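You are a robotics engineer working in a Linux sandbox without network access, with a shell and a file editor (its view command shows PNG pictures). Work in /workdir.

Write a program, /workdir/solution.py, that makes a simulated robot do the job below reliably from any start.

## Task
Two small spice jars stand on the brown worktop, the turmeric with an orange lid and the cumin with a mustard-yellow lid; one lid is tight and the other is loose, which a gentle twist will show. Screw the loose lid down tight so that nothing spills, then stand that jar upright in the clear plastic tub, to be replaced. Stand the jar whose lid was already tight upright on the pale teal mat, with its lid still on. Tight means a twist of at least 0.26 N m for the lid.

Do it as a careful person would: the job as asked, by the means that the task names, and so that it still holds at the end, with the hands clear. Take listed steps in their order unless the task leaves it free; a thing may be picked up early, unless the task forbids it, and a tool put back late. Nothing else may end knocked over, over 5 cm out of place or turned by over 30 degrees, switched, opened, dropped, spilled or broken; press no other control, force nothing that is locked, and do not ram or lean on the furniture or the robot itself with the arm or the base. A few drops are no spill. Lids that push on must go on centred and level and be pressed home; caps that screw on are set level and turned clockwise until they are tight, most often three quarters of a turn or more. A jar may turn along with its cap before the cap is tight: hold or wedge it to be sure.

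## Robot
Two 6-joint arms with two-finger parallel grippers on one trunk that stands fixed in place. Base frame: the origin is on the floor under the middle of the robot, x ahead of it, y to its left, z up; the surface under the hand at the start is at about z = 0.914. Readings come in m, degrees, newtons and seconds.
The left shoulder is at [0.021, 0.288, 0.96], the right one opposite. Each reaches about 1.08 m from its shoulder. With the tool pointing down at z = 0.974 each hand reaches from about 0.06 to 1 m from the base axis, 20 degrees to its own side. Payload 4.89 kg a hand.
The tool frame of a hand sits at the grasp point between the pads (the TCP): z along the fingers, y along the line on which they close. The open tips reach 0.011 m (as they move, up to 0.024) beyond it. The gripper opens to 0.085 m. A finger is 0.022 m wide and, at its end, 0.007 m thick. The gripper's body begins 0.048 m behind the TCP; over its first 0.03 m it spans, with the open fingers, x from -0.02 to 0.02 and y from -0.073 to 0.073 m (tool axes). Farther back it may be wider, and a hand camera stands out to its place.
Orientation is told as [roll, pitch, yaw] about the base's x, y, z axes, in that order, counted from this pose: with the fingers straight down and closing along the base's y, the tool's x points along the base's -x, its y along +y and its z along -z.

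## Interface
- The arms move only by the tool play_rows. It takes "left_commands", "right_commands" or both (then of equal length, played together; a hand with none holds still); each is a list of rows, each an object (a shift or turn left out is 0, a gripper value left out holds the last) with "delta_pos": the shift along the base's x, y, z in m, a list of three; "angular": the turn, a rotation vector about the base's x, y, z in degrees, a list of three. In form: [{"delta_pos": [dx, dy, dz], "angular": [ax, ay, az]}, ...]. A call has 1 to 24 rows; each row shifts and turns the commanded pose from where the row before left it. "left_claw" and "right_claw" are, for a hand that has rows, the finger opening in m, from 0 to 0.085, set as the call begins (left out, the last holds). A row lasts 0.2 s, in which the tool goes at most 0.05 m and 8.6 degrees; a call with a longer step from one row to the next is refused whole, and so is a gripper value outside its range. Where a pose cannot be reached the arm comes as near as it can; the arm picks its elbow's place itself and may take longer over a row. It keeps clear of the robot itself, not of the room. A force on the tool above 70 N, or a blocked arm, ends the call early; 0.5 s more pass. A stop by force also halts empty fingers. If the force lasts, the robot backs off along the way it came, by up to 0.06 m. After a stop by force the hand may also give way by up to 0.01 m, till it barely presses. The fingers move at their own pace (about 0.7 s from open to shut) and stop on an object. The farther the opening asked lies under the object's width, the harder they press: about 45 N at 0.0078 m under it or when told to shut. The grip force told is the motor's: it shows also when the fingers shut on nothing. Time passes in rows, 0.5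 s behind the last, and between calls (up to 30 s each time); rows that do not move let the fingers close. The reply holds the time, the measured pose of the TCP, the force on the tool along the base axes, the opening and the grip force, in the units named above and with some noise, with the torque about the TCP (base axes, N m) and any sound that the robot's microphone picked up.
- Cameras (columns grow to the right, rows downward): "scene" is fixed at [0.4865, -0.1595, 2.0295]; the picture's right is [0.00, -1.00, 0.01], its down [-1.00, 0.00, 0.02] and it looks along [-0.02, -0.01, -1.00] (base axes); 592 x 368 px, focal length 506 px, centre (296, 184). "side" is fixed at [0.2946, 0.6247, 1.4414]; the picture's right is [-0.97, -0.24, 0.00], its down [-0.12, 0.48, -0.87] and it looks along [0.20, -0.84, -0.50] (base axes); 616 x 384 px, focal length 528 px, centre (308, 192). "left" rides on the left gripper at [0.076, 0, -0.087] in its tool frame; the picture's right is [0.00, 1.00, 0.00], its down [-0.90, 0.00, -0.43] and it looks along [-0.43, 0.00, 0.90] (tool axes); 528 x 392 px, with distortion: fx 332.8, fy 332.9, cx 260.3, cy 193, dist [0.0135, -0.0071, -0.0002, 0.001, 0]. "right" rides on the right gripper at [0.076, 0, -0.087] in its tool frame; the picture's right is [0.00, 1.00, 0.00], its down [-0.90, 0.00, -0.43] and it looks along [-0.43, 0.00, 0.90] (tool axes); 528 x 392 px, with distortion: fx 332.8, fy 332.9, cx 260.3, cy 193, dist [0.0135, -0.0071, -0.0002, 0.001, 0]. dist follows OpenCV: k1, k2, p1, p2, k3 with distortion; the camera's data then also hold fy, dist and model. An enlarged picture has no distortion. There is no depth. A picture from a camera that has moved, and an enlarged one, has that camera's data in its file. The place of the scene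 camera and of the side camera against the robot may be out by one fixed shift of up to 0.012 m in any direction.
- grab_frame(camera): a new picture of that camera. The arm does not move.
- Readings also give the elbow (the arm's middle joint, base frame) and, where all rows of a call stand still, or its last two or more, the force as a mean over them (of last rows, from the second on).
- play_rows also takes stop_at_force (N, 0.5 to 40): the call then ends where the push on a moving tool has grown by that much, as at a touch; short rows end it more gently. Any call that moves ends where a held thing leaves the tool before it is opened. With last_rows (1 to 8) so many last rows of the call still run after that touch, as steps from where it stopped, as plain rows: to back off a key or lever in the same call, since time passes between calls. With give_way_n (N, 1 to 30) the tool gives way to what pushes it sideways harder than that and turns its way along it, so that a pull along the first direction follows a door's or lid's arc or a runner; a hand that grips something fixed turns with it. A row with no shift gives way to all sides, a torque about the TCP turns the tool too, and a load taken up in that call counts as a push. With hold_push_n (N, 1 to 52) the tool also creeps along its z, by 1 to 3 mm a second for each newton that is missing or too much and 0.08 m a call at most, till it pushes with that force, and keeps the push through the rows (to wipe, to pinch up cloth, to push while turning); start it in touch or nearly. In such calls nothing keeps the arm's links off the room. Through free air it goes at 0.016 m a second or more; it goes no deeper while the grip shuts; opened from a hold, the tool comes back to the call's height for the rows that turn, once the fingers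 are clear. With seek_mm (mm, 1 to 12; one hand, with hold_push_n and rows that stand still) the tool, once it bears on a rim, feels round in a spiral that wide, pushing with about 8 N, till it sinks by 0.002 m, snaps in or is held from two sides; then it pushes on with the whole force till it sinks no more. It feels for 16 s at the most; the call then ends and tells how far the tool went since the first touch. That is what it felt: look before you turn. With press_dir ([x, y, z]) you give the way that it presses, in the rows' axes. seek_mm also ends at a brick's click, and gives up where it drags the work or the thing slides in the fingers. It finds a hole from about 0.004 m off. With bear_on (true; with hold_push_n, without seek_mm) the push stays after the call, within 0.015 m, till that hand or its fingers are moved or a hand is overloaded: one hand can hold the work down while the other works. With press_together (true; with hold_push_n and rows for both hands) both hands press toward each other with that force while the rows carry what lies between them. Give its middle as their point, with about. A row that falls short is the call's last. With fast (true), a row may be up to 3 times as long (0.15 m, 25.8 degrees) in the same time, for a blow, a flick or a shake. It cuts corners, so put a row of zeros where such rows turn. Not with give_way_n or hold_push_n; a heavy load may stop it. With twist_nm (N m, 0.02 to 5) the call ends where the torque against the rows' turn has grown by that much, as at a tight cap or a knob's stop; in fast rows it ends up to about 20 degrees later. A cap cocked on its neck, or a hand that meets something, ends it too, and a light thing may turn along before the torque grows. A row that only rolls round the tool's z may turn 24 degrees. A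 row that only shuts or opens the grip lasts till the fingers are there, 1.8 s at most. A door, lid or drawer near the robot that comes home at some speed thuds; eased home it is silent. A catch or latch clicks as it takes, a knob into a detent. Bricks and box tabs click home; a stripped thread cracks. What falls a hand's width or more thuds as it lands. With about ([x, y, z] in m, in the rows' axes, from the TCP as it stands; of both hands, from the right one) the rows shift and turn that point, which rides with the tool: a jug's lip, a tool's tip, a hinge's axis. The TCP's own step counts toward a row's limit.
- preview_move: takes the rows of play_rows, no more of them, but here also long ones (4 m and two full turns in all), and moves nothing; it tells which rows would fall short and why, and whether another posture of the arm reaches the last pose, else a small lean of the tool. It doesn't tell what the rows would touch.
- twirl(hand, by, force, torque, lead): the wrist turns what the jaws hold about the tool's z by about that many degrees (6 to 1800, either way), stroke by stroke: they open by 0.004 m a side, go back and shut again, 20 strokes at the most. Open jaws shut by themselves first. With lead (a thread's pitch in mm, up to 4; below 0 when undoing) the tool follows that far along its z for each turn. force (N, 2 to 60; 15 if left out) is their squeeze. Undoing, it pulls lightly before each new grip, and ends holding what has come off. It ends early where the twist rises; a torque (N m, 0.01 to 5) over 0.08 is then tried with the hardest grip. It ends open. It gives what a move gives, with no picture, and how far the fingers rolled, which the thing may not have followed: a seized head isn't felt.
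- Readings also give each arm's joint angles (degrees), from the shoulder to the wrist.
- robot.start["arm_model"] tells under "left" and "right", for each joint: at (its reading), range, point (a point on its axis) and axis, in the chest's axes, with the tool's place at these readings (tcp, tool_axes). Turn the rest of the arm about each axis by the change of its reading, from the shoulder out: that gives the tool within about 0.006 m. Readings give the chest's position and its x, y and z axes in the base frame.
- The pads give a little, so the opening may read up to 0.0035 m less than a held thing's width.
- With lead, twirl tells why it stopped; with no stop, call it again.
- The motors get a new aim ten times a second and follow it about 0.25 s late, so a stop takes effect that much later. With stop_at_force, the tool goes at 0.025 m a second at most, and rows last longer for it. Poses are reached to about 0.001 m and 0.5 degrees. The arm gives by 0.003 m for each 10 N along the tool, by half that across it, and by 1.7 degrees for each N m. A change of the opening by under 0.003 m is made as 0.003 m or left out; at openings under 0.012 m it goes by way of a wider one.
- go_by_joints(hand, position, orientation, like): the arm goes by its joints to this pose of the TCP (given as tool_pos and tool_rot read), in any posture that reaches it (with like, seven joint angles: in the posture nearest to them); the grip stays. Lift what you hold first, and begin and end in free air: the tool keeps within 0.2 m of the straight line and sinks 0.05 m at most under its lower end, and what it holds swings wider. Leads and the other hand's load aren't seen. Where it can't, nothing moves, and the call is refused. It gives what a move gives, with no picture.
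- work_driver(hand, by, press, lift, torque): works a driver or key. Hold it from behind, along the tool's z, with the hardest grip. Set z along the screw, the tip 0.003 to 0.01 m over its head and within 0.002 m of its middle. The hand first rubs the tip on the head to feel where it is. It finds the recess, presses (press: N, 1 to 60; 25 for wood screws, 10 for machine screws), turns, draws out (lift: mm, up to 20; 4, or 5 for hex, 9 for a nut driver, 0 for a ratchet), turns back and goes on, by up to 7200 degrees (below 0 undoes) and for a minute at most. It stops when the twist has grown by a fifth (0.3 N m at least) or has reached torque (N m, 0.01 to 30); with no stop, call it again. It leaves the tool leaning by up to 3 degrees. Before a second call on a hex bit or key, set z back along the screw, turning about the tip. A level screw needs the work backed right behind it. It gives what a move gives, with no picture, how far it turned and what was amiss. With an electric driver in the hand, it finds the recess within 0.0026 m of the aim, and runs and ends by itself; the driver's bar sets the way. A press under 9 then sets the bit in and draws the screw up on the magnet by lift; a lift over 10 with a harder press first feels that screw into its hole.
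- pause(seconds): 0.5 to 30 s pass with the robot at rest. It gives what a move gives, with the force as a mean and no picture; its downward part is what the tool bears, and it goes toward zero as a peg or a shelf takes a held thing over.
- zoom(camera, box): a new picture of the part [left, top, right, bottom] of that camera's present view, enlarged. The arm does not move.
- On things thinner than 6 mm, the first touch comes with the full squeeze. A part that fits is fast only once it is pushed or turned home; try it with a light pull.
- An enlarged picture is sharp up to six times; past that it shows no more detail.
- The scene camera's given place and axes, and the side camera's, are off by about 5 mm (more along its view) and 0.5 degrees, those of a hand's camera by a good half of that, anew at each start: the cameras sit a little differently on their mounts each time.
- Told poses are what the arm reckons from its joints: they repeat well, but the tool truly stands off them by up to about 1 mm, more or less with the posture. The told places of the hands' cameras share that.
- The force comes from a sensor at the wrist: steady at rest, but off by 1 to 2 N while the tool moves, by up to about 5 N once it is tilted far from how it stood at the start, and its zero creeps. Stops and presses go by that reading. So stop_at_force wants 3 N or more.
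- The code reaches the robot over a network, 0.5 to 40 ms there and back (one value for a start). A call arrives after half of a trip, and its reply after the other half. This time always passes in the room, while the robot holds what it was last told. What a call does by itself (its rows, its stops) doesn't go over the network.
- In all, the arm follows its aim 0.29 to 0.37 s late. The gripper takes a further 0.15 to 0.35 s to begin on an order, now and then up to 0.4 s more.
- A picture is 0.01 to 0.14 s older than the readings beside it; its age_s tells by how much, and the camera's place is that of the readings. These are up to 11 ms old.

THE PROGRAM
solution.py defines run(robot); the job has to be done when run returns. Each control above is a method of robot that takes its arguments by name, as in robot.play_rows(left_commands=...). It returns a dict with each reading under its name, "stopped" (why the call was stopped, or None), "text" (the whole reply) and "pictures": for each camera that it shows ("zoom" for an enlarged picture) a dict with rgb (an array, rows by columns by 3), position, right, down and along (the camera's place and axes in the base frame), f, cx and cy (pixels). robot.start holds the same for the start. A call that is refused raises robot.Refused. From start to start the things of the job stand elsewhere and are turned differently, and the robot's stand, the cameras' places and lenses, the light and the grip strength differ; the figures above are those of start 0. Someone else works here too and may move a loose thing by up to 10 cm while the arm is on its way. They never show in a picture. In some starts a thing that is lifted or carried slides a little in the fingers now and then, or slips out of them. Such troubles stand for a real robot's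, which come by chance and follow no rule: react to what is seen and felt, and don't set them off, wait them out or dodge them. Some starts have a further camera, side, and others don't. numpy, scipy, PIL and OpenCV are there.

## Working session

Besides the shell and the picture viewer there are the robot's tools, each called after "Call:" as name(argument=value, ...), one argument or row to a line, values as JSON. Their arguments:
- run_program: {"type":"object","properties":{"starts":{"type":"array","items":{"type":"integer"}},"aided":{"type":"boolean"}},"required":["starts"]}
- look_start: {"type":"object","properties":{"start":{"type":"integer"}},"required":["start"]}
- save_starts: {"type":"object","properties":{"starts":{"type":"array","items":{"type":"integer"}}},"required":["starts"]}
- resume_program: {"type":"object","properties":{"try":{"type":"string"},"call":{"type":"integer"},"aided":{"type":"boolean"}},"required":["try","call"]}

Start 0 reads:
t: 0.0
left_tool_pos: [0.543, 0.139, 1.1612]
left_tool_rot: [0.0, -0.1, 0.0]
left_wrist_force: [0.0, 0.0, 0.0]
left_ft_torque: [0.0, 0.0, 0.0]
left_width: 0.0851
left_grip_force: 0.0
left_joint angles: [16.3, 6.9, 0.0, 80.0, 87.0, 90.0, 16.3]
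left_elbow: [0.1069, 0.399, 1.382]
right_tool_pos: [0.4952, -0.3634, 1.2098]
right_tool_rot: [0.0, -0.1, 0.0]
right_wrist_force: [0.0, 0.0, 0.0]
right_ft_torque: [0.0, 0.0, 0.0]
right_width: 0.0851
right_grip_force: 0.1
right_joint angles: [-10.4, -9.2, 0.0, 88.6, 79.4, 90.0, -10.4]
right_elbow: [-0.0062, -0.4008, 1.3801]
chest position: [0.0002, 0.0001, 0.9602]
chest axes: [[1.0, 0.0, 0.0], [0.0, 1.0, 0.0], [0.0, 0.0, 1.0]]
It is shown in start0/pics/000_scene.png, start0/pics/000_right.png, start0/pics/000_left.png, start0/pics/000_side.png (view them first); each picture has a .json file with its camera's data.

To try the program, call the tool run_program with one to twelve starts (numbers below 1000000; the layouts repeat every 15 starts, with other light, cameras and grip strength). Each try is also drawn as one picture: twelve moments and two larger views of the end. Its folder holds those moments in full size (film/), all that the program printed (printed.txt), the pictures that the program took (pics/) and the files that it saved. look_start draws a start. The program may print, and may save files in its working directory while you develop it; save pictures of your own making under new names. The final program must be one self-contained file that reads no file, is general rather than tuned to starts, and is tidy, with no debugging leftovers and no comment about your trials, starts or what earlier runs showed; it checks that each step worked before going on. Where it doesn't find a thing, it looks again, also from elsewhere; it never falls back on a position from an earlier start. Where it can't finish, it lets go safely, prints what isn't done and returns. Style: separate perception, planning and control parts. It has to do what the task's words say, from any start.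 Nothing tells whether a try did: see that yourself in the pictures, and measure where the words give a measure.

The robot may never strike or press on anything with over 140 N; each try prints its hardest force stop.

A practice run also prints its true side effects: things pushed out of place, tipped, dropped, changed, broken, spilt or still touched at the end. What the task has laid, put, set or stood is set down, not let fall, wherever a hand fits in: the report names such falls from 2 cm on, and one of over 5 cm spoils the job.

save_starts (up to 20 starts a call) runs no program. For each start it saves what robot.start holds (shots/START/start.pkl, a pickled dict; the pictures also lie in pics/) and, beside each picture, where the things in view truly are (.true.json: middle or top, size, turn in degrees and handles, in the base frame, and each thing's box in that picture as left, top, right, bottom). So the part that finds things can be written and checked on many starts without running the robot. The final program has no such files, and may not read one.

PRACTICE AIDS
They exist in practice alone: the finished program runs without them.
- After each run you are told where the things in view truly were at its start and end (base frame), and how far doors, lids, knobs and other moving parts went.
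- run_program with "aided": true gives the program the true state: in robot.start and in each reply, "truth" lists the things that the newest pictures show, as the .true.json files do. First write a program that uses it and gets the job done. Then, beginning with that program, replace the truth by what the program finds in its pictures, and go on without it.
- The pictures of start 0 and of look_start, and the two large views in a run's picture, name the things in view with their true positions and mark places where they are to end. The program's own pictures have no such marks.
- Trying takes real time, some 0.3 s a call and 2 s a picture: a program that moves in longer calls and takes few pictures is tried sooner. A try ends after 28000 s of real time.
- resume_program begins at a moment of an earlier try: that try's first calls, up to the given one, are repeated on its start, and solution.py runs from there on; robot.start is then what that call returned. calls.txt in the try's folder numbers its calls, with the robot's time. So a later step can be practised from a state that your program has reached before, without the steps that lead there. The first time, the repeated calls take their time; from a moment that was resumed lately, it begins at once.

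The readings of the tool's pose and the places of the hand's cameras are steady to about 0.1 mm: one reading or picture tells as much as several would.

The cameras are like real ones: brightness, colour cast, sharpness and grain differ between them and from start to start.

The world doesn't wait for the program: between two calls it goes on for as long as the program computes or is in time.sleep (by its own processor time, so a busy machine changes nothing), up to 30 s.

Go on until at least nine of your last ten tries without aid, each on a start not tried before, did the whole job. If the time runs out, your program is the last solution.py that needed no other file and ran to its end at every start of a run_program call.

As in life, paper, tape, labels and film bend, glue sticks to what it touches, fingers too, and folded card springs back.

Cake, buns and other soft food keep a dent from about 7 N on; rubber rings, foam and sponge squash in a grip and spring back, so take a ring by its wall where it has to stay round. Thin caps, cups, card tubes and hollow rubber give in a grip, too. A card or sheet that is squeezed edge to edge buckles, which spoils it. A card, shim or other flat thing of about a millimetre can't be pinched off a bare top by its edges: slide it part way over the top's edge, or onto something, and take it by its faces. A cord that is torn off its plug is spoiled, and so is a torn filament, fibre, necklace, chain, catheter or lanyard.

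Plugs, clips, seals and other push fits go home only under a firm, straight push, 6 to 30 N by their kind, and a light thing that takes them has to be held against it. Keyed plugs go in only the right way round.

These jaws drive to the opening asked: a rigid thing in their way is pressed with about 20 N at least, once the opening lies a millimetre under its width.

```bash
cd /workdir; ls -laR . | head -60; for f in start0/pics/*.json; do echo $f; cat $f; echo; done
```

```text
.:
total 16
drwxr-xr-x  4 agent agent 4096 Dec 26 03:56 .
drwxr-xr-x 22 root  root  4096 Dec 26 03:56 ..
drwxr-xr-x  2 agent agent 4096 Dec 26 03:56 pics
drwxr-xr-x  3 agent agent 4096 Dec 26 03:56 start0

./pics:
total 8
drwxr-xr-x 2 agent agent 4096 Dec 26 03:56 .
drwxr-xr-x 4 agent agent 4096 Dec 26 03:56 ..

./start0:
total 12
drwxr-xr-x 3 agent agent 4096 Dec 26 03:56 .
drwxr-xr-x 4 agent agent 4096 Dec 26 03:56 ..
drwxr-xr-x 2 agent agent 4096 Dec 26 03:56 pics

./start0/pics:
total 1188
drwxr-xr-x 2 agent agent   4096 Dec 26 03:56 .
drwxr-xr-x 3 agent agent   4096 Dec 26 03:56 ..
-rw-r--r-- 1 agent agent    274 Jan  1  1970 000_left.json
-rw-r--r-- 1 agent agent 223713 Jan  1  1970 000_left.png
-rw-r--r-- 1 agent agent    273 Jan  1  1970 000_right.json
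-rw-r--r-- 1 agent agent 275118 Jan  1  1970 000_right.png
-rw-r--r-- 1 agent agent    194 Jan  1  1970 000_scene.json
-rw-r--r-- 1 agent agent 340862 Jan  1  1970 000_scene.png
-rw-r--r-- 1 agent agent    198 Jan  1  1970 000_side.json
-rw-r--r-- 1 agent agent 341700 Jan  1  1970 000_side.png
start0/pics/000_left.json
{"position": [0.4657, 0.1402, 1.2472], "right": [0.0008, 1.0, -0.0024], "down": [0.9018, 0.0004, 0.4321], "along": [0.4321, -0.0025, -0.9018], "f": 332.8, "cx": 260.3, "cy": 193.0, "fy": 332.9, "dist": [0.0135, -0.0071, -0.0002, 0.001, 0], "model": "radial", "age_s": 0.087}
start0/pics/000_right.json
{"position": [0.418, -0.3642, 1.297], "right": [0.0004, 1.0, -0.0011], "down": [0.9019, 0.0001, 0.4319], "along": [0.4319, -0.0011, -0.9019], "f": 332.8, "cx": 260.3, "cy": 193.0, "fy": 332.9, "dist": [0.0135, -0.0071, -0.0002, 0.001, 0], "model": "radial", "age_s": 0.086}
start0/pics/000_scene.json
{"position": [0.4865, -0.1595, 2.0295], "right": [0.0, -1.0, 0.0058], "down": [-0.9998, 0.0001, 0.021], "along": [-0.021, -0.0058, -0.9998], "f": 505.5, "cx": 296.0, "cy": 184.0, "age_s": 0.072}
start0/pics/000_side.json
{"position": [0.2946, 0.6247, 1.4414], "right": [-0.9718, -0.2357, 0.0], "down": [-0.1175, 0.4843, -0.867], "along": [0.2044, -0.8426, -0.4983], "f": 527.5, "cx": 308.0, "cy": 192.0, "age_s": 0.078}
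```

View /workdir/start0/pics/000_scene.png

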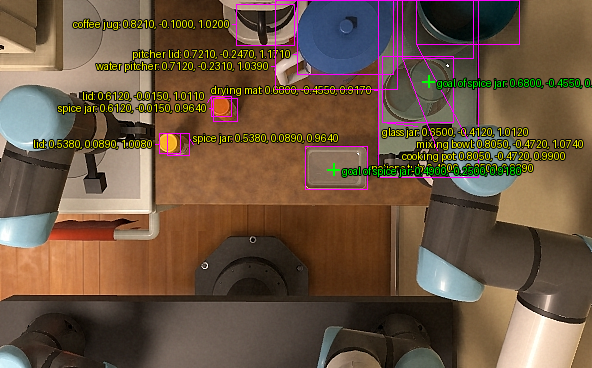

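View /workdir/start0/pics/000_right.png

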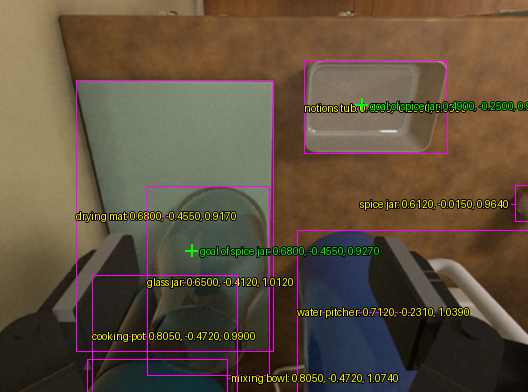

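View /workdir/start0/pics/000_left.png

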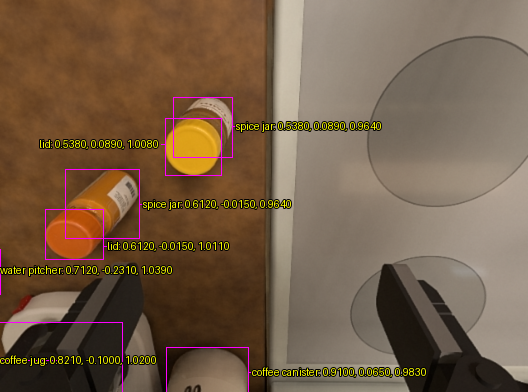

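View /workdir/start0/pics/000_side.png

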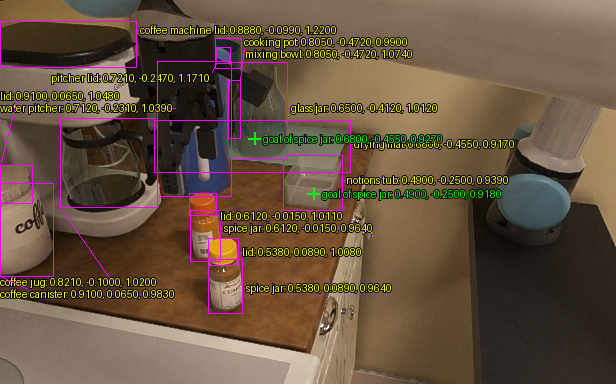

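Call:
save_starts(
  starts=[0,1,2,3,4,5,6,7,8,9,10,11,12,13,14,15,16,17,18,19],
)

```text
shots/0: start.pkl, pics/000_scene.true.json, pics/000_right.true.json, pics/000_left.true.json, pics/000_side.true.json
shots/1: start.pkl, pics/000_scene.true.json, pics/000_right.true.json, pics/000_left.true.json, pics/000_side.true.json
shots/2: start.pkl, pics/000_scene.true.json, pics/000_right.true.json, pics/000_left.true.json, pics/000_side.true.json
shots/3: start.pkl, pics/000_scene.true.json, pics/000_right.true.json, pics/000_left.true.json, pics/000_side.true.json
shots/4: start.pkl, pics/000_scene.true.json, pics/000_right.true.json, pics/000_left.true.json, pics/000_side.true.json
shots/5: start.pkl, pics/000_scene.true.json, pics/000_right.true.json, pics/000_left.true.json, pics/000_side.true.json
shots/6: start.pkl, pics/000_scene.true.json, pics/000_right.true.json, pics/000_left.true.json, pics/000_side.true.json
shots/7: start.pkl, pics/000_scene.true.json, pics/000_right.true.json, pics/000_left.true.json, pics/000_side.true.json
shots/8: start.pkl, pics/000_scene.true.json, pics/000_right.true.json, pics/000_left.true.json, pics/000_side.true.json
shots/9: start.pkl, pics/000_scene.true.json, pics/000_right.true.json, pics/000_left.true.json, pics/000_side.true.json
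shots/10: start.pkl, pics/000_scene.true.json, pics/000_right.true.json, pics/000_left.true.json, pics/000_side.true.json
shots/11: start.pkl, pics/000_scene.true.json, pics/000_right.true.json, pics/000_left.true.json, pics/000_side.true.json
shots/12: start.pkl, pics/000_scene.true.json, pics/000_right.true.json, pics/000_left.true.json, pics/000_side.true.json
shots/13: start.pkl, pics/000_scene.true.json, pics/000_right.true.json, pics/000_left.true.json, pics/000_side.true.json
shots/14: start.pkl, pics/000_scene.true.json, pics/000_right.true.json, pics/000_left.true.json, pics/000_side.true.json
shots/15: start.pkl, pics/000_scene.true.json, pics/000_right.true.json, pics/000_left.true.json, pics/000_side.true.json
shots/16: start.pkl, pics/000_scene.true.json, pics/000_right.true.json, pics/000_left.true.json, pics/000_side.true.json
shots/17: start.pkl, pics/000_scene.true.json, pics/000_right.true.json, pics/000_left.true.json, pics/000_side.true.json
shots/18: start.pkl, pics/000_scene.true.json, pics/000_right.true.json, pics/000_left.true.json, pics/000_side.true.json
shots/19: start.pkl, pics/000_scene.true.json, pics/000_right.true.json, pics/000_left.true.json, pics/000_side.true.json
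```

```bash
cd /workdir; python3 -c "import sys, numpy, scipy, cv2, PIL; print(sys.version, numpy.__version__, scipy.__version__, cv2.__version__, PIL.__version__)"; nproc; free -g; pip list 2>/dev/null
```

```text
3.13.15 (main, Aug  5 2026, 12:25:43) [GCC 15.3.0] 2.3.5 1.16.1 4.12.0 12.3.0
2
               total        used        free      shared  buff/cache   available
Mem:               3           0           3           0           0           3
Swap:              0           0           0
```

```bash
cd /workdir; ls -R shots/0; cat shots/0/pics/000_scene.true.json; echo; python3 -c "
import pickle
s=pickle.load(open('shots/0/start.pkl','rb'))
for k,v in s.items():
    if k=='pictures':
        for c,p in v.items(): print(c,{a:(b.shape if a=='rgb' else b) for a,b in p.items()})
    else: print(k,repr(v))
"
```

```text
shots/0:
pics
start.pkl

shots/0/pics:
000_left.json
000_left.png
000_left.true.json
000_right.json
000_right.png
000_right.true.json
000_scene.json
000_scene.png
000_scene.true.json
000_side.json
000_side.png
000_side.true.json
{"time_s": 0.0, "things": [{"name": "spice jar", "centre": [0.612, -0.015, 0.964], "size": [0.043, 0.043, 0.1], "yaw": 102.0, "tilt": 0, "foot_top_z": [0.914, 1.014], "box": [213, 98, 237, 121]}, {"name": "notions tub", "top": [0.49, -0.25, 0.918], "size": [0.11, 0.072], "yaw": -94.0}, {"name": "spice jar", "centre": [0.538, 0.089, 0.964], "size": [0.043, 0.043, 0.1], "yaw": -126.0, "tilt": 0, "foot_top_z": [0.914, 1.014], "box": [167, 133, 189, 155]}, {"name": "drying mat", "centre": [0.68, -0.455, 0.917], "size": [0.215, 0.42, 0.006], "yaw": -90.0, "tilt": 0, "foot_top_z": [0.914, 0.92], "box": [378, 0, 478, 177]}, {"name": "lid", "centre": [0.538, 0.089, 1.008], "size": [0.039, 0.039, 0.018], "yaw": -126.0, "tilt": 0,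 "foot_top_z": [0.999, 1.017], "box": [159, 133, 180, 153]}, {"name": "lid", "centre": [0.612, -0.015, 1.011], "size": [0.039, 0.039, 0.018], "yaw": 102.0, "tilt": 0, "foot_top_z": [1.002, 1.02], "box": [211, 96, 231, 116]}, {"name": "pitcher lid", "centre": [0.721, -0.247, 1.171], "size": [0.166, 0.144, 0.038], "yaw": -62.0, "tilt": 0, "foot_top_z": [1.152, 1.19], "box": [297, 0, 393, 74]}, {"name": "glass jar", "centre": [0.65, -0.412, 1.012], "size": [0.12, 0.117, 0.185], "yaw": -90.0, "tilt": 0, "foot_top_z": [0.92, 1.105], "box": [382, 56, 453, 122]}, {"name": "notions tub", "centre": [0.49, -0.25, 0.939], "size": [0.13, 0.09, 0.05], "yaw": -90.0, "tilt": 0, "foot_top_z": [0.914, 0.964], "box": [305, 146, 367, 189]}, {"name": "water pitcher", "centre": [0.712, -0.231, 1.039], "size": [0.239, 0.14, 0.25], "yaw": -62.0, "tilt": 0, "foot_top_z": [0.914, 1.164], "box": [275, 0, 397, 89]}, {"name": "mixing bowl", "centre": [0.805, -0.472, 1.074], "size": [0.184, 0.179, 0.096], "yaw": -90.0, "tilt": 0, "foot_top_z": [1.026, 1.122], "box": [416, 0, 519, 44]}, {"name": "lid", "centre": [0.91, 0.065, 1.048], "size": [0.102, 0.101, 0.015], "yaw": -80.0, "tilt": 0, "foot_top_z": [1.04, 1.055]}, {"name": "coffee jug", "centre": [0.821, -0.1, 1.02], "size": [0.173, 0.128, 0.132], "yaw": 180.0, "tilt": 0, "foot_top_z": [0.953, 1.086], "handles": [[0.746, -0.1, 1.031]], "box": [236, 4, 294, 45]}, {"name": "cooking pot", "centre": [0.805, -0.472, 0.99], "size": [0.16, 0.156, 0.14], "yaw": -90.0, "tilt": 0, "foot_top_z": [0.92, 1.06], "box": [402, 0, 473, 58]}, {"name": "coffee canister", "centre": [0.91, 0.065, 0.983], "size": [0.11, 0.11, 0.138], "yaw": -80.0, "tilt": 0, "foot_top_z": [0.914, 1.052]}, {"name": "coffee machine lid", "centre": [0.888, -0.099, 1.22], "handles": [[0.755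, -0.1, 1.219]], "moves": "turns", "axis": [0.0, 1.0, 0.0], "pivot": [1.002, -0.1, 1.212], "now": -0.0, "shut_open": [0.0, 100.0]}]}
stopped None
text 't: 0.0\nleft_tool_pos: [0.543, 0.139, 1.1612]\nleft_tool_rot: [0.0, -0.1, 0.0]\nleft_wrist_force: [0.0, 0.0, 0.0]\nleft_ft_torque: [0.0, 0.0, 0.0]\nleft_width: 0.0851\nleft_grip_force: 0.0\nleft_joint angles: [16.3, 6.9, 0.0, 80.0, 87.0, 90.0, 16.3]\nleft_elbow: [0.1069, 0.399, 1.382]\nright_tool_pos: [0.4952, -0.3634, 1.2098]\nright_tool_rot: [0.0, -0.1, 0.0]\nright_wrist_force: [0.0, 0.0, 0.0]\nright_ft_torque: [0.0, 0.0, 0.0]\nright_width: 0.0851\nright_grip_force: 0.1\nright_joint angles: [-10.4, -9.2, 0.0, 88.6, 79.4, 90.0, -10.4]\nright_elbow: [-0.0062, -0.4008, 1.3801]\nchest position: [0.0002, 0.0001, 0.9602]\nchest axes: [[1.0, 0.0, 0.0], [0.0, 1.0, 0.0], [0.0, 0.0, 1.0]]'
t 0.0
left_tool_pos [0.543, 0.139, 1.1612]
left_tool_rot [0.0, -0.1, 0.0]
left_wrist_force [0.0, 0.0, 0.0]
left_ft_torque [0.0, 0.0, 0.0]
left_width 0.0851
left_grip_force 0.0
left_joint angles [16.3, 6.9, 0.0, 80.0, 87.0, 90.0, 16.3]
left_elbow [0.1069, 0.399, 1.382]
right_tool_pos [0.4952, -0.3634, 1.2098]
right_tool_rot [0.0, -0.1, 0.0]
right_wrist_force [0.0, 0.0, 0.0]
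right_ft_torque [0.0, 0.0, 0.0]
right_width 0.0851
right_grip_force 0.1
right_joint angles [-10.4, -9.2, 0.0, 88.6, 79.4, 90.0, -10.4]
right_elbow [-0.0062, -0.4008, 1.3801]
chest position [0.0002, 0.0001, 0.9602]
chest axes [[1.0, 0.0, 0.0], [0.0, 1.0, 0.0], [0.0, 0.0, 1.0]]
scene {'position': array([ 0.4865, -0.1595,  2.0295]), 'right': array([ 0.    , -1.    ,  0.0058]), 'down': array([-9.998e-01,  1.000e-04,  2.100e-02]), 'along': array([-0.021 , -0.0058, -0.9998]), 'f': 505.5, 'cx': 296.0, 'cy': 184.0, 'age_s': 0.072, 'rgb': (368, 592, 3)}
right {'position': array([ 0.418 , -0.3642,  1.297 ]), 'right': array([ 4.0e-04,  1.0e+00, -1.1e-03]), 'down': array([9.019e-01, 1.000e-04, 4.319e-01]), 'along': array([ 0.4319, -0.0011, -0.9019]), 'f': 332.8, 'cx': 260.3, 'cy': 193.0, 'fy': 332.9, 'dist': array([ 0.0135, -0.0071, -0.0002,  0.001 ,  0.    ]), 'model': 'radial', 'age_s': 0.086, 'rgb': (392, 528, 3)}
left {'position': array([0.4657, 0.1402, 1.2472]), 'right': array([ 8.0e-04,  1.0e+00, -2.4e-03]), 'down': array([9.018e-01, 4.000e-04, 4.321e-01]), 'along': array([ 0.4321, -0.0025, -0.9018]), 'f': 332.8, 'cx': 260.3, 'cy': 193.0, 'fy': 332.9, 'dist': array([ 0.0135, -0.0071, -0.0002,  0.001 ,  0.    ]), 'model': 'radial', 'age_s': 0.087, 'rgb': (392, 528, 3)}
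side {'position': array([0.2946, 0.6247, 1.4414]), 'right': array([-0.9718, -0.2357,  0.    ]), 'down': array([-0.1175,  0.4843, -0.867 ]), 'along': array([ 0.2044, -0.8426, -0.4983]), 'f': 527.5, 'cx': 308.0, 'cy': 192.0, 'age_s': 0.078, 'rgb': (384, 616, 3)}
arm_model {'left': {'at': [16.29, 6.86, 0.0, 80.05, 86.98, 89.97, 16.3], 'range': [[-170.0, 170.0], [-95.0, 112.0], [0.0, 0.0], [2.0, 164.0], [-66.0, 273.0], [-170.0, 170.0], [-175.0, 175.0]], 'point': [[0.06, 0.42, 0.0], [0.0213, 0.2875, 0.0], [0.0213, 0.2875, 0.0], [0.1068, 0.399, 0.422], [0.4825, 0.2892, 0.4431], [0.4468, 0.1673, 0.4431], [0.5429, 0.1392, 0.3432]], 'axis': [[0.0, 0.0, -1.0], [0.2806, 0.9598, 0.0], [0.0, 0.0, 0.0], [0.2806, 0.9598, 0.0], [-0.2806, -0.9598, 0.0], [0.9598, -0.2806, 0.0013], [-0.0011, 0.0008, 1.0]], 'slides': [False, False, False, False, False, False, False], 'tcp': [0.5431, 0.1391, 0.2012], 'tool_axes': [[-1.0, -0.0001, -0.0011], [-0.0001, 1.0, -0.0008], [0.0011, -0.0008, -1.0]]}, 'right': {'at': [-10.39, -9.19, 0.0, 88.56, 79.43, 89.97, -10.41], 'range': [[-170.0, 170.0], [-95.0, 112.0], [0.0, 0.0], [2.0, 164.0], [-66.0, 273.0], [-170.0, 170.0], [-175.0, 175.0]], 'point': [[0.06, -0.42, 0.0], [0.0849, -0.2843, 0.0], [0.0849, -0.2843, 0.0], [-0.0055, -0.4009, 0.4195], [0.3735, -0.4703, 0.4918], [0.3964, -0.3454, 0.4918], [0.4948, -0.3634, 0.3919]], 'axis': [[0.0, 0.0, 1.0], [0.1803, 0.9836, 0.0], [0.0, 0.0, 0.0], [0.1803, 0.9836, 0.0], [-0.1803, -0.9836, 0.0], [-0.9836, 0.1803, -0.001], [0.001, 0.0003, -1.0]], 'slides': [False, False, False, False, False, False, False], 'tcp': [0.495, -0.3634, 0.2499], 'tool_axes': [[-1.0, -0.0005, -0.001], [-0.0005, 1.0, 0.0003], [0.001, 0.0003, -1.0]]}}
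```

```bash
cd /workdir; mkdir -p dev; cat > dev/summ.py <<'E'
import pickle, json, sys, glob, os
import numpy as np
from PIL import Image
for i in range(20):
    s=pickle.load(open(f'shots/{i}/start.pkl','rb'))
    th={}
    for f in glob.glob(f'shots/{i}/pics/*.true.json'):
        for t in json.load(open(f))['things']:
            if 'centre' in t: th[(t['name'],tuple(t['centre']))]=t
    print('==',i, list(s['pictures']), s['left_tool_pos'], s['right_tool_pos'], s['chest position'], s['pictures']['scene']['position'], s['pictures']['scene']['rgb'].shape)
    for k,t in sorted(th.items()):
        print('   ',t['name'],t['centre'],t.get('size'),t.get('yaw'),t.get('foot_top_z'))
E
python3 dev/summ.py | head -230
```

```text
== 0 ['scene', 'right', 'left', 'side'] [0.543, 0.139, 1.1612] [0.4952, -0.3634, 1.2098] [0.0002, 0.0001, 0.9602] [ 0.4865 -0.1595  2.0295] (368, 592, 3)
    coffee canister [0.91, 0.065, 0.983] [0.11, 0.11, 0.138] -80.0 [0.914, 1.052]
    coffee jug [0.821, -0.1, 1.02] [0.173, 0.128, 0.132] 180.0 [0.953, 1.086]
    coffee machine lid [0.888, -0.099, 1.22] None None None
    cooking pot [0.805, -0.472, 0.99] [0.16, 0.156, 0.14] -90.0 [0.92, 1.06]
    drying mat [0.68, -0.455, 0.917] [0.215, 0.42, 0.006] -90.0 [0.914, 0.92]
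    glass jar [0.65, -0.412, 1.012] [0.12, 0.117, 0.185] -90.0 [0.92, 1.105]
    lid [0.538, 0.089, 1.008] [0.039, 0.039, 0.018] -126.0 [0.999, 1.017]
    lid [0.612, -0.015, 1.011] [0.039, 0.039, 0.018] 102.0 [1.002, 1.02]
    lid [0.91, 0.065, 1.048] [0.102, 0.101, 0.015] -80.0 [1.04, 1.055]
    mixing bowl [0.805, -0.472, 1.074] [0.184, 0.179, 0.096] -90.0 [1.026, 1.122]
    notions tub [0.49, -0.25, 0.939] [0.13, 0.09, 0.05] -90.0 [0.914, 0.964]
    pitcher lid [0.721, -0.247, 1.171] [0.166, 0.144, 0.038] -62.0 [1.152, 1.19]
    spice jar [0.538, 0.089, 0.964] [0.043, 0.043, 0.1] -126.0 [0.914, 1.014]
    spice jar [0.612, -0.015, 0.964] [0.043, 0.043, 0.1] 102.0 [0.914, 1.014]
    water pitcher [0.712, -0.231, 1.039] [0.239, 0.14, 0.25] -62.0 [0.914, 1.164]
== 1 ['scene', 'right', 'left', 'side'] [0.3723, 0.1095, 1.2474] [0.4878, -0.3578, 1.2492] [-0.0002, 0.0, 0.96] [ 0.006  -0.0126  1.499 ] (368, 592, 3)
    drying mat [0.73, -0.455, 0.917] [0.215, 0.42, 0.006] -90.0 [0.914, 0.92]
    glass jar [0.7, -0.412, 1.012] [0.12, 0.117, 0.185] -90.0 [0.92, 1.105]
    lid [0.512, 0.063, 1.008] [0.039, 0.039, 0.018] -64.0 [0.999, 1.017]
    lid [0.58, 0.05, 1.011] [0.039, 0.039, 0.018] 15.0 [1.002, 1.02]
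    mixing bowl [0.855, -0.472, 1.074] [0.184, 0.179, 0.096] -90.0 [1.026, 1.122]
    notions tub [0.54, -0.25, 0.939] [0.13, 0.09, 0.05] -90.0 [0.914, 0.964]
    pitcher lid [0.771, -0.247, 1.171] [0.166, 0.144, 0.038] -62.0 [1.152, 1.19]
    spice jar [0.512, 0.063, 0.964] [0.043, 0.043, 0.1] -64.0 [0.914, 1.014]
    spice jar [0.58, 0.05, 0.964] [0.043, 0.043, 0.1] 15.0 [0.914, 1.014]
    water pitcher [0.762, -0.231, 1.039] [0.239, 0.14, 0.25] -62.0 [0.914, 1.164]
== 2 ['scene', 'right', 'left', 'side'] [0.385, 0.0526, 1.2311] [0.4732, -0.3007, 1.2404] [-0.0001, -0.0, 0.96] [ 0.3989 -0.0984  2.0064] (368, 592, 3)
    drying mat [0.73, -0.455, 0.917] [0.215, 0.42, 0.006] -90.0 [0.914, 0.92]
    glass jar [0.7, -0.412, 1.012] [0.12, 0.117, 0.185] -90.0 [0.92, 1.105]
    lid [0.497, -0.038, 1.008] [0.039, 0.039, 0.018] 145.0 [0.999, 1.017]
    lid [0.716, 0.055, 1.011] [0.039, 0.039, 0.018] 124.0 [1.002, 1.02]
    microwave start button [0.672, 0.19, 1.444] None None None
    microwave stop button [0.672, 0.234, 1.444] None None None
    notions tub [0.54, -0.25, 0.939] [0.13, 0.09, 0.05] -90.0 [0.914, 0.964]
    pitcher lid [0.771, -0.247, 1.171] [0.166, 0.144, 0.038] -62.0 [1.152, 1.19]
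    spice jar [0.497, -0.038, 0.964] [0.043, 0.043, 0.1] 145.0 [0.914, 1.014]
    spice jar [0.716, 0.055, 0.964] [0.043, 0.043, 0.1] 124.0 [0.914, 1.014]
    water pitcher [0.762, -0.231, 1.039] [0.239, 0.14, 0.25] -62.0 [0.914, 1.164]
== 3 ['scene', 'right', 'left', 'side'] [0.3785, 0.0851, 1.2311] [0.4683, -0.3084, 1.2178] [-0.0001, -0.0001, 0.9602] [0.5196 0.1706 1.9826] (368, 592, 3)
    coffee machine switch [0.765, -0.158, 0.932] None None None
    cooking pot [0.805, -0.472, 0.99] [0.16, 0.156, 0.14] -90.0 [0.92, 1.06]
    drying mat [0.68, -0.455, 0.917] [0.215, 0.42, 0.006] -90.0 [0.914, 0.92]
    glass jar [0.65, -0.412, 1.012] [0.12, 0.117, 0.185] -90.0 [0.92, 1.105]
    lid [0.455, -0.013, 1.011] [0.039, 0.039, 0.018] -176.0 [1.002, 1.02]
    lid [0.473, 0.112, 1.008] [0.039, 0.039, 0.018] -166.0 [0.999, 1.017]
    mixing bowl [0.805, -0.472, 1.074] [0.184, 0.179, 0.096] -90.0 [1.026, 1.122]
    notions tub [0.49, -0.25, 0.939] [0.13, 0.09, 0.05] -90.0 [0.914, 0.964]
    pitcher lid [0.721, -0.247, 1.171] [0.166, 0.144, 0.038] -62.0 [1.152, 1.19]
    spice jar [0.455, -0.013, 0.964] [0.043, 0.043, 0.1] -176.0 [0.914, 1.014]
    spice jar [0.473, 0.112, 0.964] [0.043, 0.043, 0.1] -166.0 [0.914, 1.014]
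    water pitcher [0.712, -0.231, 1.039] [0.239, 0.14, 0.25] -62.0 [0.914, 1.164]
== 4 ['scene', 'right', 'left', 'side'] [0.4707, 0.0593, 1.1465] [0.4481, -0.3373, 1.1673] [-0.0, 0.0001, 0.9601] [ 0.5409 -0.2715  1.995 ] (368, 592, 3)
    drying mat [0.78, -0.455, 0.917] [0.215, 0.42, 0.006] -90.0 [0.914, 0.92]
    glass jar [0.75, -0.412, 1.012] [0.12, 0.117, 0.185] -90.0 [0.92, 1.105]
    lid [0.626, -0.02, 1.011] [0.039, 0.039, 0.018] 165.0 [1.002, 1.02]
    lid [0.709, -0.03, 1.008] [0.039, 0.039, 0.018] 115.0 [0.999, 1.017]
    microwave start button [0.722, 0.19, 1.444] None None None
    microwave stop button [0.722, 0.234, 1.444] None None None
    notions tub [0.59, -0.25, 0.939] [0.13, 0.09, 0.05] -90.0 [0.914, 0.964]
    pitcher lid [0.821, -0.247, 1.171] [0.166, 0.144, 0.038] -62.0 [1.152, 1.19]
    spice jar [0.626, -0.02, 0.964] [0.043, 0.043, 0.1] 165.0 [0.914, 1.014]
    spice jar [0.709, -0.03, 0.964] [0.043, 0.043, 0.1] 115.0 [0.914, 1.014]
    water pitcher [0.812, -0.231, 1.039] [0.239, 0.14, 0.25] -62.0 [0.914, 1.164]
== 5 ['scene', 'right', 'left', 'side'] [0.4675, 0.0796, 1.1631] [0.502, -0.3203, 1.2135] [0.0001, 0.0001, 0.9599] [ 0.4727 -0.3153  1.9948] (368, 592, 3)
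    drying mat [0.78, -0.455, 0.917] [0.215, 0.42, 0.006] -90.0 [0.914, 0.92]
    glass jar [0.75, -0.412, 1.012] [0.12, 0.117, 0.185] -90.0 [0.92, 1.105]
    lid [0.596, 0.053, 1.008] [0.039, 0.039, 0.018] -144.0 [0.999, 1.017]
    lid [0.682, 0.029, 1.011] [0.039, 0.039, 0.018] 56.0 [1.002, 1.02]
    notions tub [0.59, -0.25, 0.939] [0.13, 0.09, 0.05] -90.0 [0.914, 0.964]
    pitcher lid [0.821, -0.247, 1.171] [0.166, 0.144, 0.038] -62.0 [1.152, 1.19]
    spice jar [0.596, 0.053, 0.964] [0.043, 0.043, 0.1] -144.0 [0.914, 1.014]
    spice jar [0.682, 0.029, 0.964] [0.043, 0.043, 0.1] 56.0 [0.914, 1.014]
    water pitcher [0.812, -0.231, 1.039] [0.239, 0.14, 0.25] -62.0 [0.914, 1.164]
== 6 ['scene', 'right', 'left', 'side'] [0.4694, 0.0671, 1.1571] [0.4191, -0.3714, 1.1727] [-0.0, 0.0001, 0.9601] [ 0.4505 -0.1706  2.0127] (368, 592, 3)
    drying mat [0.73, -0.505, 0.917] [0.215, 0.42, 0.006] -90.0 [0.914, 0.92]
    glass jar [0.7, -0.462, 1.012] [0.12, 0.117, 0.185] -90.0 [0.92, 1.105]
    lid [0.51, -0.036, 1.011] [0.039, 0.039, 0.018] 5.0 [1.002, 1.02]
    lid [0.621, -0.046, 1.008] [0.039, 0.039, 0.018] 10.0 [0.999, 1.017]
    microwave start button [0.672, 0.14, 1.444] None None None
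    microwave stop button [0.672, 0.184, 1.444] None None None
    notions tub [0.54, -0.3, 0.939] [0.13, 0.09, 0.05] -90.0 [0.914, 0.964]
    pitcher lid [0.771, -0.297, 1.171] [0.166, 0.144, 0.038] -62.0 [1.152, 1.19]
    spice jar [0.51, -0.036, 0.964] [0.043, 0.043, 0.1] 5.0 [0.914, 1.014]
    spice jar [0.621, -0.046, 0.964] [0.043, 0.043, 0.1] 10.0 [0.914, 1.014]
    water pitcher [0.762, -0.281, 1.039] [0.239, 0.14, 0.25] -62.0 [0.914, 1.164]
== 7 ['scene', 'right', 'left', 'side'] [0.3781, 0.0877, 1.238] [0.4996, -0.2544, 1.1941] [-0.0, 0.0002, 0.96] [0.5476 0.0545 1.9885] (368, 592, 3)
    coffee jug [0.871, -0.1, 1.02] [0.173, 0.128, 0.132] 180.0 [0.953, 1.086]
    coffee machine switch [0.815, -0.158, 0.932] None None None
    drying mat [0.73, -0.455, 0.917] [0.215, 0.42, 0.006] -90.0 [0.914, 0.92]
    glass jar [0.7, -0.412, 1.012] [0.12, 0.117, 0.185] -90.0 [0.92, 1.105]
    lid [0.574, 0.089, 1.011] [0.039, 0.039, 0.018] 115.0 [1.002, 1.02]
    lid [0.666, 0.056, 1.008] [0.039, 0.039, 0.018] 170.0 [0.999, 1.017]
    mixing bowl [0.855, -0.472, 1.074] [0.184, 0.179, 0.096] -90.0 [1.026, 1.122]
    notions tub [0.54, -0.25, 0.939] [0.13, 0.09, 0.05] -90.0 [0.914, 0.964]
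    pitcher lid [0.771, -0.247, 1.171] [0.166, 0.144, 0.038] -62.0 [1.152, 1.19]
    spice jar [0.574, 0.089, 0.964] [0.043, 0.043, 0.1] 115.0 [0.914, 1.014]
    spice jar [0.666, 0.056, 0.964] [0.043, 0.043, 0.1] 170.0 [0.914, 1.014]
    water pitcher [0.762, -0.231, 1.039] [0.239, 0.14, 0.25] -62.0 [0.914, 1.164]
== 8 ['scene', 'right', 'left', 'side'] [0.4693, 0.0663, 1.1764] [0.4674, -0.3097, 1.2335] [-0.0, 0.0, 0.9598] [ 0.4214 -0.1721  1.9883] (368, 592, 3)
    drying mat [0.73, -0.455, 0.917] [0.215, 0.42, 0.006] -90.0 [0.914, 0.92]
    glass jar [0.7, -0.412, 1.012] [0.12, 0.117, 0.185] -90.0 [0.92, 1.105]
    lid [0.54, 0.023, 1.008] [0.039, 0.039, 0.018] 42.0 [0.999, 1.017]
    lid [0.7, -0.022, 1.011] [0.039, 0.039, 0.018] 11.0 [1.002, 1.02]
    notions tub [0.54, -0.25, 0.939] [0.13, 0.09, 0.05] -90.0 [0.914, 0.964]
    pitcher lid [0.771, -0.247, 1.171] [0.166, 0.144, 0.038] -62.0 [1.152, 1.19]
    spice jar [0.54, 0.023, 0.964] [0.043, 0.043, 0.1] 42.0 [0.914, 1.014]
    spice jar [0.7, -0.022, 0.964] [0.043, 0.043, 0.1] 11.0 [0.914, 1.014]
    water pitcher [0.762, -0.231, 1.039] [0.239, 0.14, 0.25] -62.0 [0.914, 1.164]
== 9 ['scene', 'right', 'left', 'side'] [0.4053, 0.5449, 1.1833] [0.5604, -0.3486, 1.1811] [0.0, 0.0001, 0.9599] [0.5906 0.0894 2.1835] (368, 592, 3)
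    coffee jug [0.821, -0.1, 1.02] [0.173, 0.128, 0.132] 180.0 [0.953, 1.086]
    coffee machine lid [0.888, -0.099, 1.22] None None None
    cooking pot [0.805, -0.472, 0.99] [0.16, 0.156, 0.14] -90.0 [0.92, 1.06]
    drying mat [0.68, -0.455, 0.917] [0.215, 0.42, 0.006] -90.0 [0.914, 0.92]
    glass jar [0.65, -0.412, 1.012] [0.12, 0.117, 0.185] -90.0 [0.92, 1.105]
    kettle lid [0.574, 0.691, 1.054] [0.098, 0.098, 0.037] 110.0 [1.036, 1.073]
    lid [0.516, 0.001, 1.008] [0.039, 0.039, 0.018] 170.0 [0.999, 1.017]
    lid [0.64, 0.001, 1.011] [0.039, 0.039, 0.018] 79.0 [1.002, 1.02]
    mixing bowl [0.805, -0.472, 1.074] [0.184, 0.179, 0.096] -90.0 [1.026, 1.122]
    notions tub [0.49, -0.25, 0.939] [0.13, 0.09, 0.05] -90.0 [0.914, 0.964]
    pitcher lid [0.721, -0.247, 1.171] [0.166, 0.144, 0.038] -62.0 [1.152, 1.19]
    spice jar [0.516, 0.001, 0.964] [0.043, 0.043, 0.1] 170.0 [0.914, 1.014]
    spice jar [0.64, 0.001, 0.964] [0.043, 0.043, 0.1] 79.0 [0.914, 1.014]
    stove kettle [0.58, 0.675, 1.029] [0.232, 0.199, 0.224] 110.0 [0.917, 1.141]
    water pitcher [0.712, -0.231, 1.039] [0.239, 0.14, 0.25] -62.0 [0.914, 1.164]
== 10 ['scene', 'right', 'left', 'side'] [0.3804, 0.0761, 1.213] [0.4774, -0.402, 1.1594] [-0.0002, -0.0001, 0.9599] [ 0.0126 -0.022   1.5154] (368, 592, 3)
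    cooking pot [0.855, -0.522, 0.99] [0.16, 0.156, 0.14] -90.0 [0.92, 1.06]
    corner cupboard drawer [0.671, -0.453, 0.766] None None None
    drying mat [0.73, -0.505, 0.917] [0.215, 0.42, 0.006] -90.0 [0.914, 0.92]
    glass jar [0.7, -0.462, 1.012] [0.12, 0.117, 0.185] -90.0 [0.92, 1.105]
    lid [0.627, 0.011, 1.008] [0.039, 0.039, 0.018] -114.0 [0.999, 1.017]
    lid [0.692, -0.07, 1.011] [0.039, 0.039, 0.018] -159.0 [1.002, 1.02]
    microwave start button [0.672, 0.139, 1.444] None None None
    mixing bowl [0.855, -0.522, 1.074] [0.184, 0.179, 0.096] -90.0 [1.026, 1.122]
    notions tub [0.54, -0.3, 0.939] [0.13, 0.09, 0.05] -90.0 [0.914, 0.964]
    pitcher lid [0.771, -0.297, 1.171] [0.166, 0.144, 0.038] -62.0 [1.152, 1.19]
    spice jar [0.627, 0.011, 0.964] [0.043, 0.043, 0.1] -114.0 [0.914, 1.014]
    spice jar [0.692, -0.07, 0.964] [0.043, 0.043, 0.1] -159.0 [0.914, 1.014]
    water pitcher [0.762, -0.281, 1.039] [0.239, 0.14, 0.25] -62.0 [0.914, 1.164]
== 11 ['scene', 'right', 'left', 'side'] [0.3862, 0.0374, 1.2007] [0.4787, -0.4715, 1.2498] [0.0001, 0.0, 0.9601] [ 0.5964 -0.2725  2.013 ] (368, 592, 3)
    drying mat [0.78, -0.505, 0.917] [0.215, 0.42, 0.006] -90.0 [0.914, 0.92]
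    glass jar [0.75, -0.462, 1.012] [0.12, 0.117, 0.185] -90.0 [0.92, 1.105]
    lid [0.577, -0.087, 1.011] [0.039, 0.039, 0.018] 50.0 [1.002, 1.02]
    lid [0.675, -0.076, 1.008] [0.039, 0.039, 0.018] 101.0 [0.999, 1.017]
    notions tub [0.59, -0.3, 0.939] [0.13, 0.09, 0.05] -90.0 [0.914, 0.964]
    pitcher lid [0.821, -0.297, 1.171] [0.166, 0.144, 0.038] -62.0 [1.152, 1.19]
    spice jar [0.577, -0.087, 0.964] [0.043, 0.043, 0.1] 50.0 [0.914, 1.014]
    spice jar [0.675, -0.076, 0.964] [0.043, 0.043, 0.1] 101.0 [0.914, 1.014]
    water pitcher [0.812, -0.281, 1.039] [0.239, 0.14, 0.25] -62.0 [0.914, 1.164]
== 12 ['scene', 'right', 'left', 'side'] [0.3774, 0.0904, 1.2526] [0.4734, -0.2999, 1.1779] [0.0, 0.0001, 0.96] [0.5759 0.0883 1.9686] (368, 592, 3)
    coffee machine switch [0.815, -0.158, 0.932] None None None
    drying mat [0.73, -0.455, 0.917] [0.215, 0.42, 0.006] -90.0 [0.914, 0.92]
    glass jar [0.7, -0.412, 1.012] [0.12, 0.117, 0.185] -90.0 [0.92, 1.105]
    lid [0.546, 0.06, 1.008] [0.039, 0.039, 0.018] -126.0 [0.999, 1.017]
    lid [0.705, -0.007, 1.011] [0.039, 0.039, 0.018] 52.0 [1.002, 1.02]
    microwave start button [0.672, 0.19, 1.444] None None None
    microwave stop button [0.672, 0.234, 1.444] None None None
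    mixing bowl [0.855, -0.472, 1.074] [0.184, 0.179, 0.096] -90.0 [1.026, 1.122]
    notions tub [0.54, -0.25, 0.939] [0.13, 0.09, 0.05] -90.0 [0.914, 0.964]
    pitcher lid [0.771, -0.247, 1.171] [0.166, 0.144, 0.038] -62.0 [1.152, 1.19]
    spice jar [0.546, 0.06, 0.964] [0.043, 0.043, 0.1] -126.0 [0.914, 1.014]
    spice jar [0.705, -0.007, 0.964] [0.043, 0.043, 0.1] 52.0 [0.914, 1.014]
    water pitcher [0.762, -0.231, 1.039] [0.239, 0.14, 0.25] -62.0 [0.914, 1.164]
== 13 ['scene', 'right', 'left', 'side'] [0.47, 0.0626, 1.1728] [0.4421, -0.3448, 1.2104] [-0.0002, 0.0, 0.9601] [0.5695 0.0148 2.0128] (368, 592, 3)
    coffee jug [0.821, -0.1, 1.02] [0.173, 0.128, 0.132] 180.0 [0.953, 1.086]
    drying mat [0.68, -0.455, 0.917] [0.215, 0.42, 0.006] -90.0 [0.914, 0.92]
    glass jar [0.65, -0.412, 1.012] [0.12, 0.117, 0.185] -90.0 [0.92, 1.105]
    lid [0.496, 0.108, 1.008] [0.039, 0.039, 0.018] 20.0 [0.999, 1.017]
    lid [0.658, 0.045, 1.011] [0.039, 0.039, 0.018] 116.0 [1.002, 1.02]
    mixing bowl [0.805, -0.472, 1.074] [0.184, 0.179, 0.096] -90.0 [1.026, 1.122]
    notions tub [0.49, -0.25, 0.939] [0.13, 0.09, 0.05] -90.0 [0.914, 0.964]
    pitcher lid [0.721, -0.247, 1.171] [0.166, 0.144, 0.038] -62.0 [1.152, 1.19]
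    spice jar [0.496, 0.108, 0.964] [0.043, 0.043, 0.1] 20.0 [0.914, 1.014]
    spice jar [0.658, 0.045, 0.964] [0.043, 0.043, 0.1] 116.0 [0.914, 1.014]
    water pitcher [0.712, -0.231, 1.039] [0.239, 0.14, 0.25] -62.0 [0.914, 1.164]
== 14 ['scene', 'right', 'left', 'side'] [0.4582, 0.1222, 1.1934] [0.5474, -0.4014, 1.1961] [-0.0001, -0.0, 0.9601] [ 0.4103 -0.1437  2.0074] (368, 592, 3)
    cooking pot [0.905, -0.472, 0.99] [0.16, 0.156, 0.14] -90.0 [0.92, 1.06]
    drying mat [0.78, -0.455, 0.917] [0.215, 0.42, 0.006] -90.0 [0.914, 0.92]
    glass jar [0.75, -0.412, 1.012] [0.12, 0.117, 0.185] -90.0 [0.92, 1.105]
    lid [0.545, 0.053, 1.011] [0.039, 0.039, 0.018] -4.0 [1.002, 1.02]
    lid [0.619, -0.035, 1.008] [0.039, 0.039, 0.018] 174.0 [0.999, 1.017]
    microwave start button [0.722, 0.189, 1.444] None None None
    mixing bowl [0.905, -0.472, 1.074] [0.184, 0.179, 0.096] -90.0 [1.026, 1.122]
    notions tub [0.59, -0.25, 0.939] [0.13, 0.09, 0.05] -90.0 [0.914, 0.964]
    pitcher lid [0.821, -0.247, 1.171] [0.166, 0.144, 0.038] -62.0 [1.152, 1.19]
    spice jar [0.545, 0.053, 0.964] [0.043, 0.043, 0.1] -4.0 [0.914, 1.014]
    spice jar [0.619, -0.035, 0.964] [0.043, 0.043, 0.1] 174.0 [0.914, 1.014]
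    water pitcher [0.812, -0.231, 1.039] [0.239, 0.14, 0.25] -62.0 [0.914, 1.164]
== 15 ['scene', 'right', 'left', 'side'] [0.4703, 0.0606, 1.1526] [0.4254, -0.3655, 1.2289] [-0.0001, -0.0, 0.96] [0.4579 0.1062 1.9738] (368, 592, 3)
    coffee jug [0.821, -0.1, 1.02] [0.173, 0.128, 0.132] 180.0 [0.953, 1.086]
    coffee machine switch [0.765, -0.158, 0.932] None None None
    drying mat [0.68, -0.455, 0.917] [0.215, 0.42, 0.006] -90.0 [0.914, 0.92]
    glass jar [0.65, -0.412, 1.012] [0.12, 0.117, 0.185] -90.0 [0.92, 1.105]
    lid [0.538, 0.089, 1.008] [0.039, 0.039, 0.018] -126.0 [0.999, 1.017]
    lid [0.612, -0.015, 1.011] [0.039, 0.039, 0.018] 102.0 [1.002, 1.02]
    mixing bowl [0.805, -0.472, 1.074] [0.184, 0.179, 0.096] -90.0 [1.026, 1.122]
    notions tub [0.49, -0.25, 0.939] [0.13, 0.09, 0.05] -90.0 [0.914, 0.964]
    pan cupboard drawer [0.619, -0.056, 0.764] None None None
    pitcher lid [0.721, -0.247, 1.171] [0.166, 0.144, 0.038] -62.0 [1.152, 1.19]
    spice jar [0.538, 0.089, 0.964] [0.043, 0.043, 0.1] -126.0 [0.914, 1.014]
    spice jar [0.612, -0.015, 0.964] [0.043, 0.043, 0.1] 102.0 [0.914, 1.014]
    water pitcher [0.712, -0.231, 1.039] [0.239, 0.14, 0.25] -62.0 [0.914, 1.164]
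== 16 ['scene', 'right', 'left', 'side'] [0.5358, 0.1652, 1.1558] [0.4542, -0.3286, 1.2303] [-0.0, -0.0001, 0.96] [ 0.0033 -0.0248  1.4986] (368, 592, 3)
    drying mat [0.73, -0.455, 0.917] [0.215, 0.42, 0.006] -90.0 [0.914, 0.92]
    front right burner knob [0.93, 0.215, 1.12] None None None
    glass jar [0.7, -0.412, 1.012] [0.12, 0.117, 0.185] -90.0 [0.92, 1.105]
    lid [0.512, 0.063, 1.008] [0.039, 0.039, 0.018] -64.0 [0.999, 1.017]
    lid [0.58, 0.05, 1.011] [0.039, 0.039, 0.018] 15.0 [1.002, 1.02]
    lid [0.96, 0.065, 1.048] [0.102, 0.101, 0.015] -80.0 [1.04, 1.055]
    microwave start button [0.672, 0.19, 1.444] None None None
    microwave stop button [0.672, 0.234, 1.444] None None None
    notions tub [0.54, -0.25, 0.939] [0.13, 0.09, 0.05] -90.0 [0.914, 0.964]
    pitcher lid [0.771, -0.247, 1.171] [0.166, 0.144, 0.038] -62.0 [1.152, 1.19]
    rear right burner knob [0.93, 0.295, 1.12] None None None
    spice jar [0.512, 0.063, 0.964] [0.043, 0.043, 0.1] -64.0 [0.914, 1.014]
    spice jar [0.58, 0.05, 0.964] [0.043, 0.043, 0.1] 15.0 [0.914, 1.014]
    water pitcher [0.762, -0.231, 1.039] [0.239, 0.14, 0.25] -62.0 [0.914, 1.164]
== 17 ['scene', 'right', 'left', 'side'] [0.3825, 0.0659, 1.241] [0.4743, -0.2975, 1.2505] [-0.0, -0.0001, 0.9598] [0.554  0.0654 1.9892] (368, 592, 3)
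    drying mat [0.73, -0.455, 0.917] [0.215, 0.42, 0.006] -90.0 [0.914, 0.92]
    glass jar [0.7, -0.412, 1.012] [0.12, 0.117, 0.185] -90.0 [0.92, 1.105]
    lid [0.497, -0.038, 1.008] [0.039, 0.039, 0.018] 145.0 [0.999, 1.017]
    lid [0.716, 0.055, 1.011] [0.039, 0.039, 0.018] 124.0 [1.002, 1.02]
    notions tub [0.54, -0.25, 0.939] [0.13, 0.09, 0.05] -90.0 [0.914, 0.964]
    pitcher lid [0.771, -0.247, 1.171] [0.166, 0.144, 0.038] -62.0 [1.152, 1.19]
    spice jar [0.497, -0.038, 0.964] [0.043, 0.043, 0.1] 145.0 [0.914, 1.014]
    spice jar [0.716, 0.055, 0.964] [0.043, 0.043, 0.1] 124.0 [0.914, 1.014]
    water pitcher [0.762, -0.231, 1.039] [0.239, 0.14, 0.25] -62.0 [0.914, 1.164]
== 18 ['scene', 'right', 'left', 'side'] [0.3834, 0.0583, 1.2111] [0.4559, -0.3255, 1.1966] [0.0, -0.0001, 0.96] [0.5022 0.0996 2.0077] (368, 592, 3)
    coffee machine switch [0.765, -0.158, 0.932] None None None
    cooking pot [0.805, -0.472, 0.99] [0.16, 0.156, 0.14] -90.0 [0.92, 1.06]
```

```bash
cd /workdir; cat > dev/mont.py <<'E'
import pickle, sys
import numpy as np, cv2
from PIL import Image
def mont(ims, cols, path, labels=None):
    h=max(i.shape[0] for i in ims); w=max(i.shape[1] for i in ims)
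    rows=(len(ims)+cols-1)//cols
    M=np.zeros((rows*h,cols*w,3),np.uint8)
    for k,i in enumerate(ims):
        r,c=divmod(k,cols); i=np.ascontiguousarray(i).copy()
        if labels: cv2.putText(i,str(labels[k]),(5,18),0,0.6,(255,255,0),2)
        M[r*h:r*h+i.shape[0],c*w:c*w+i.shape[1]]=i
    Image.fromarray(M).save(path)
if __name__=='__main__':
    cam=sys.argv[1]; ids=[int(a) for a in sys.argv[3:]]
    ims=[pickle.load(open(f'shots/{i}/start.pkl','rb'))['pictures'][cam]['rgb'] for i in ids]
    mont(ims,3,sys.argv[2],ids)
E
python3 dev/mont.py scene dev/m1.png 0 1 2 3 4 5 6 7 8; python3 dev/mont.py scene dev/m2.png 9 10 11 12 13 14 15 16 17
```

```text
(no output)
```

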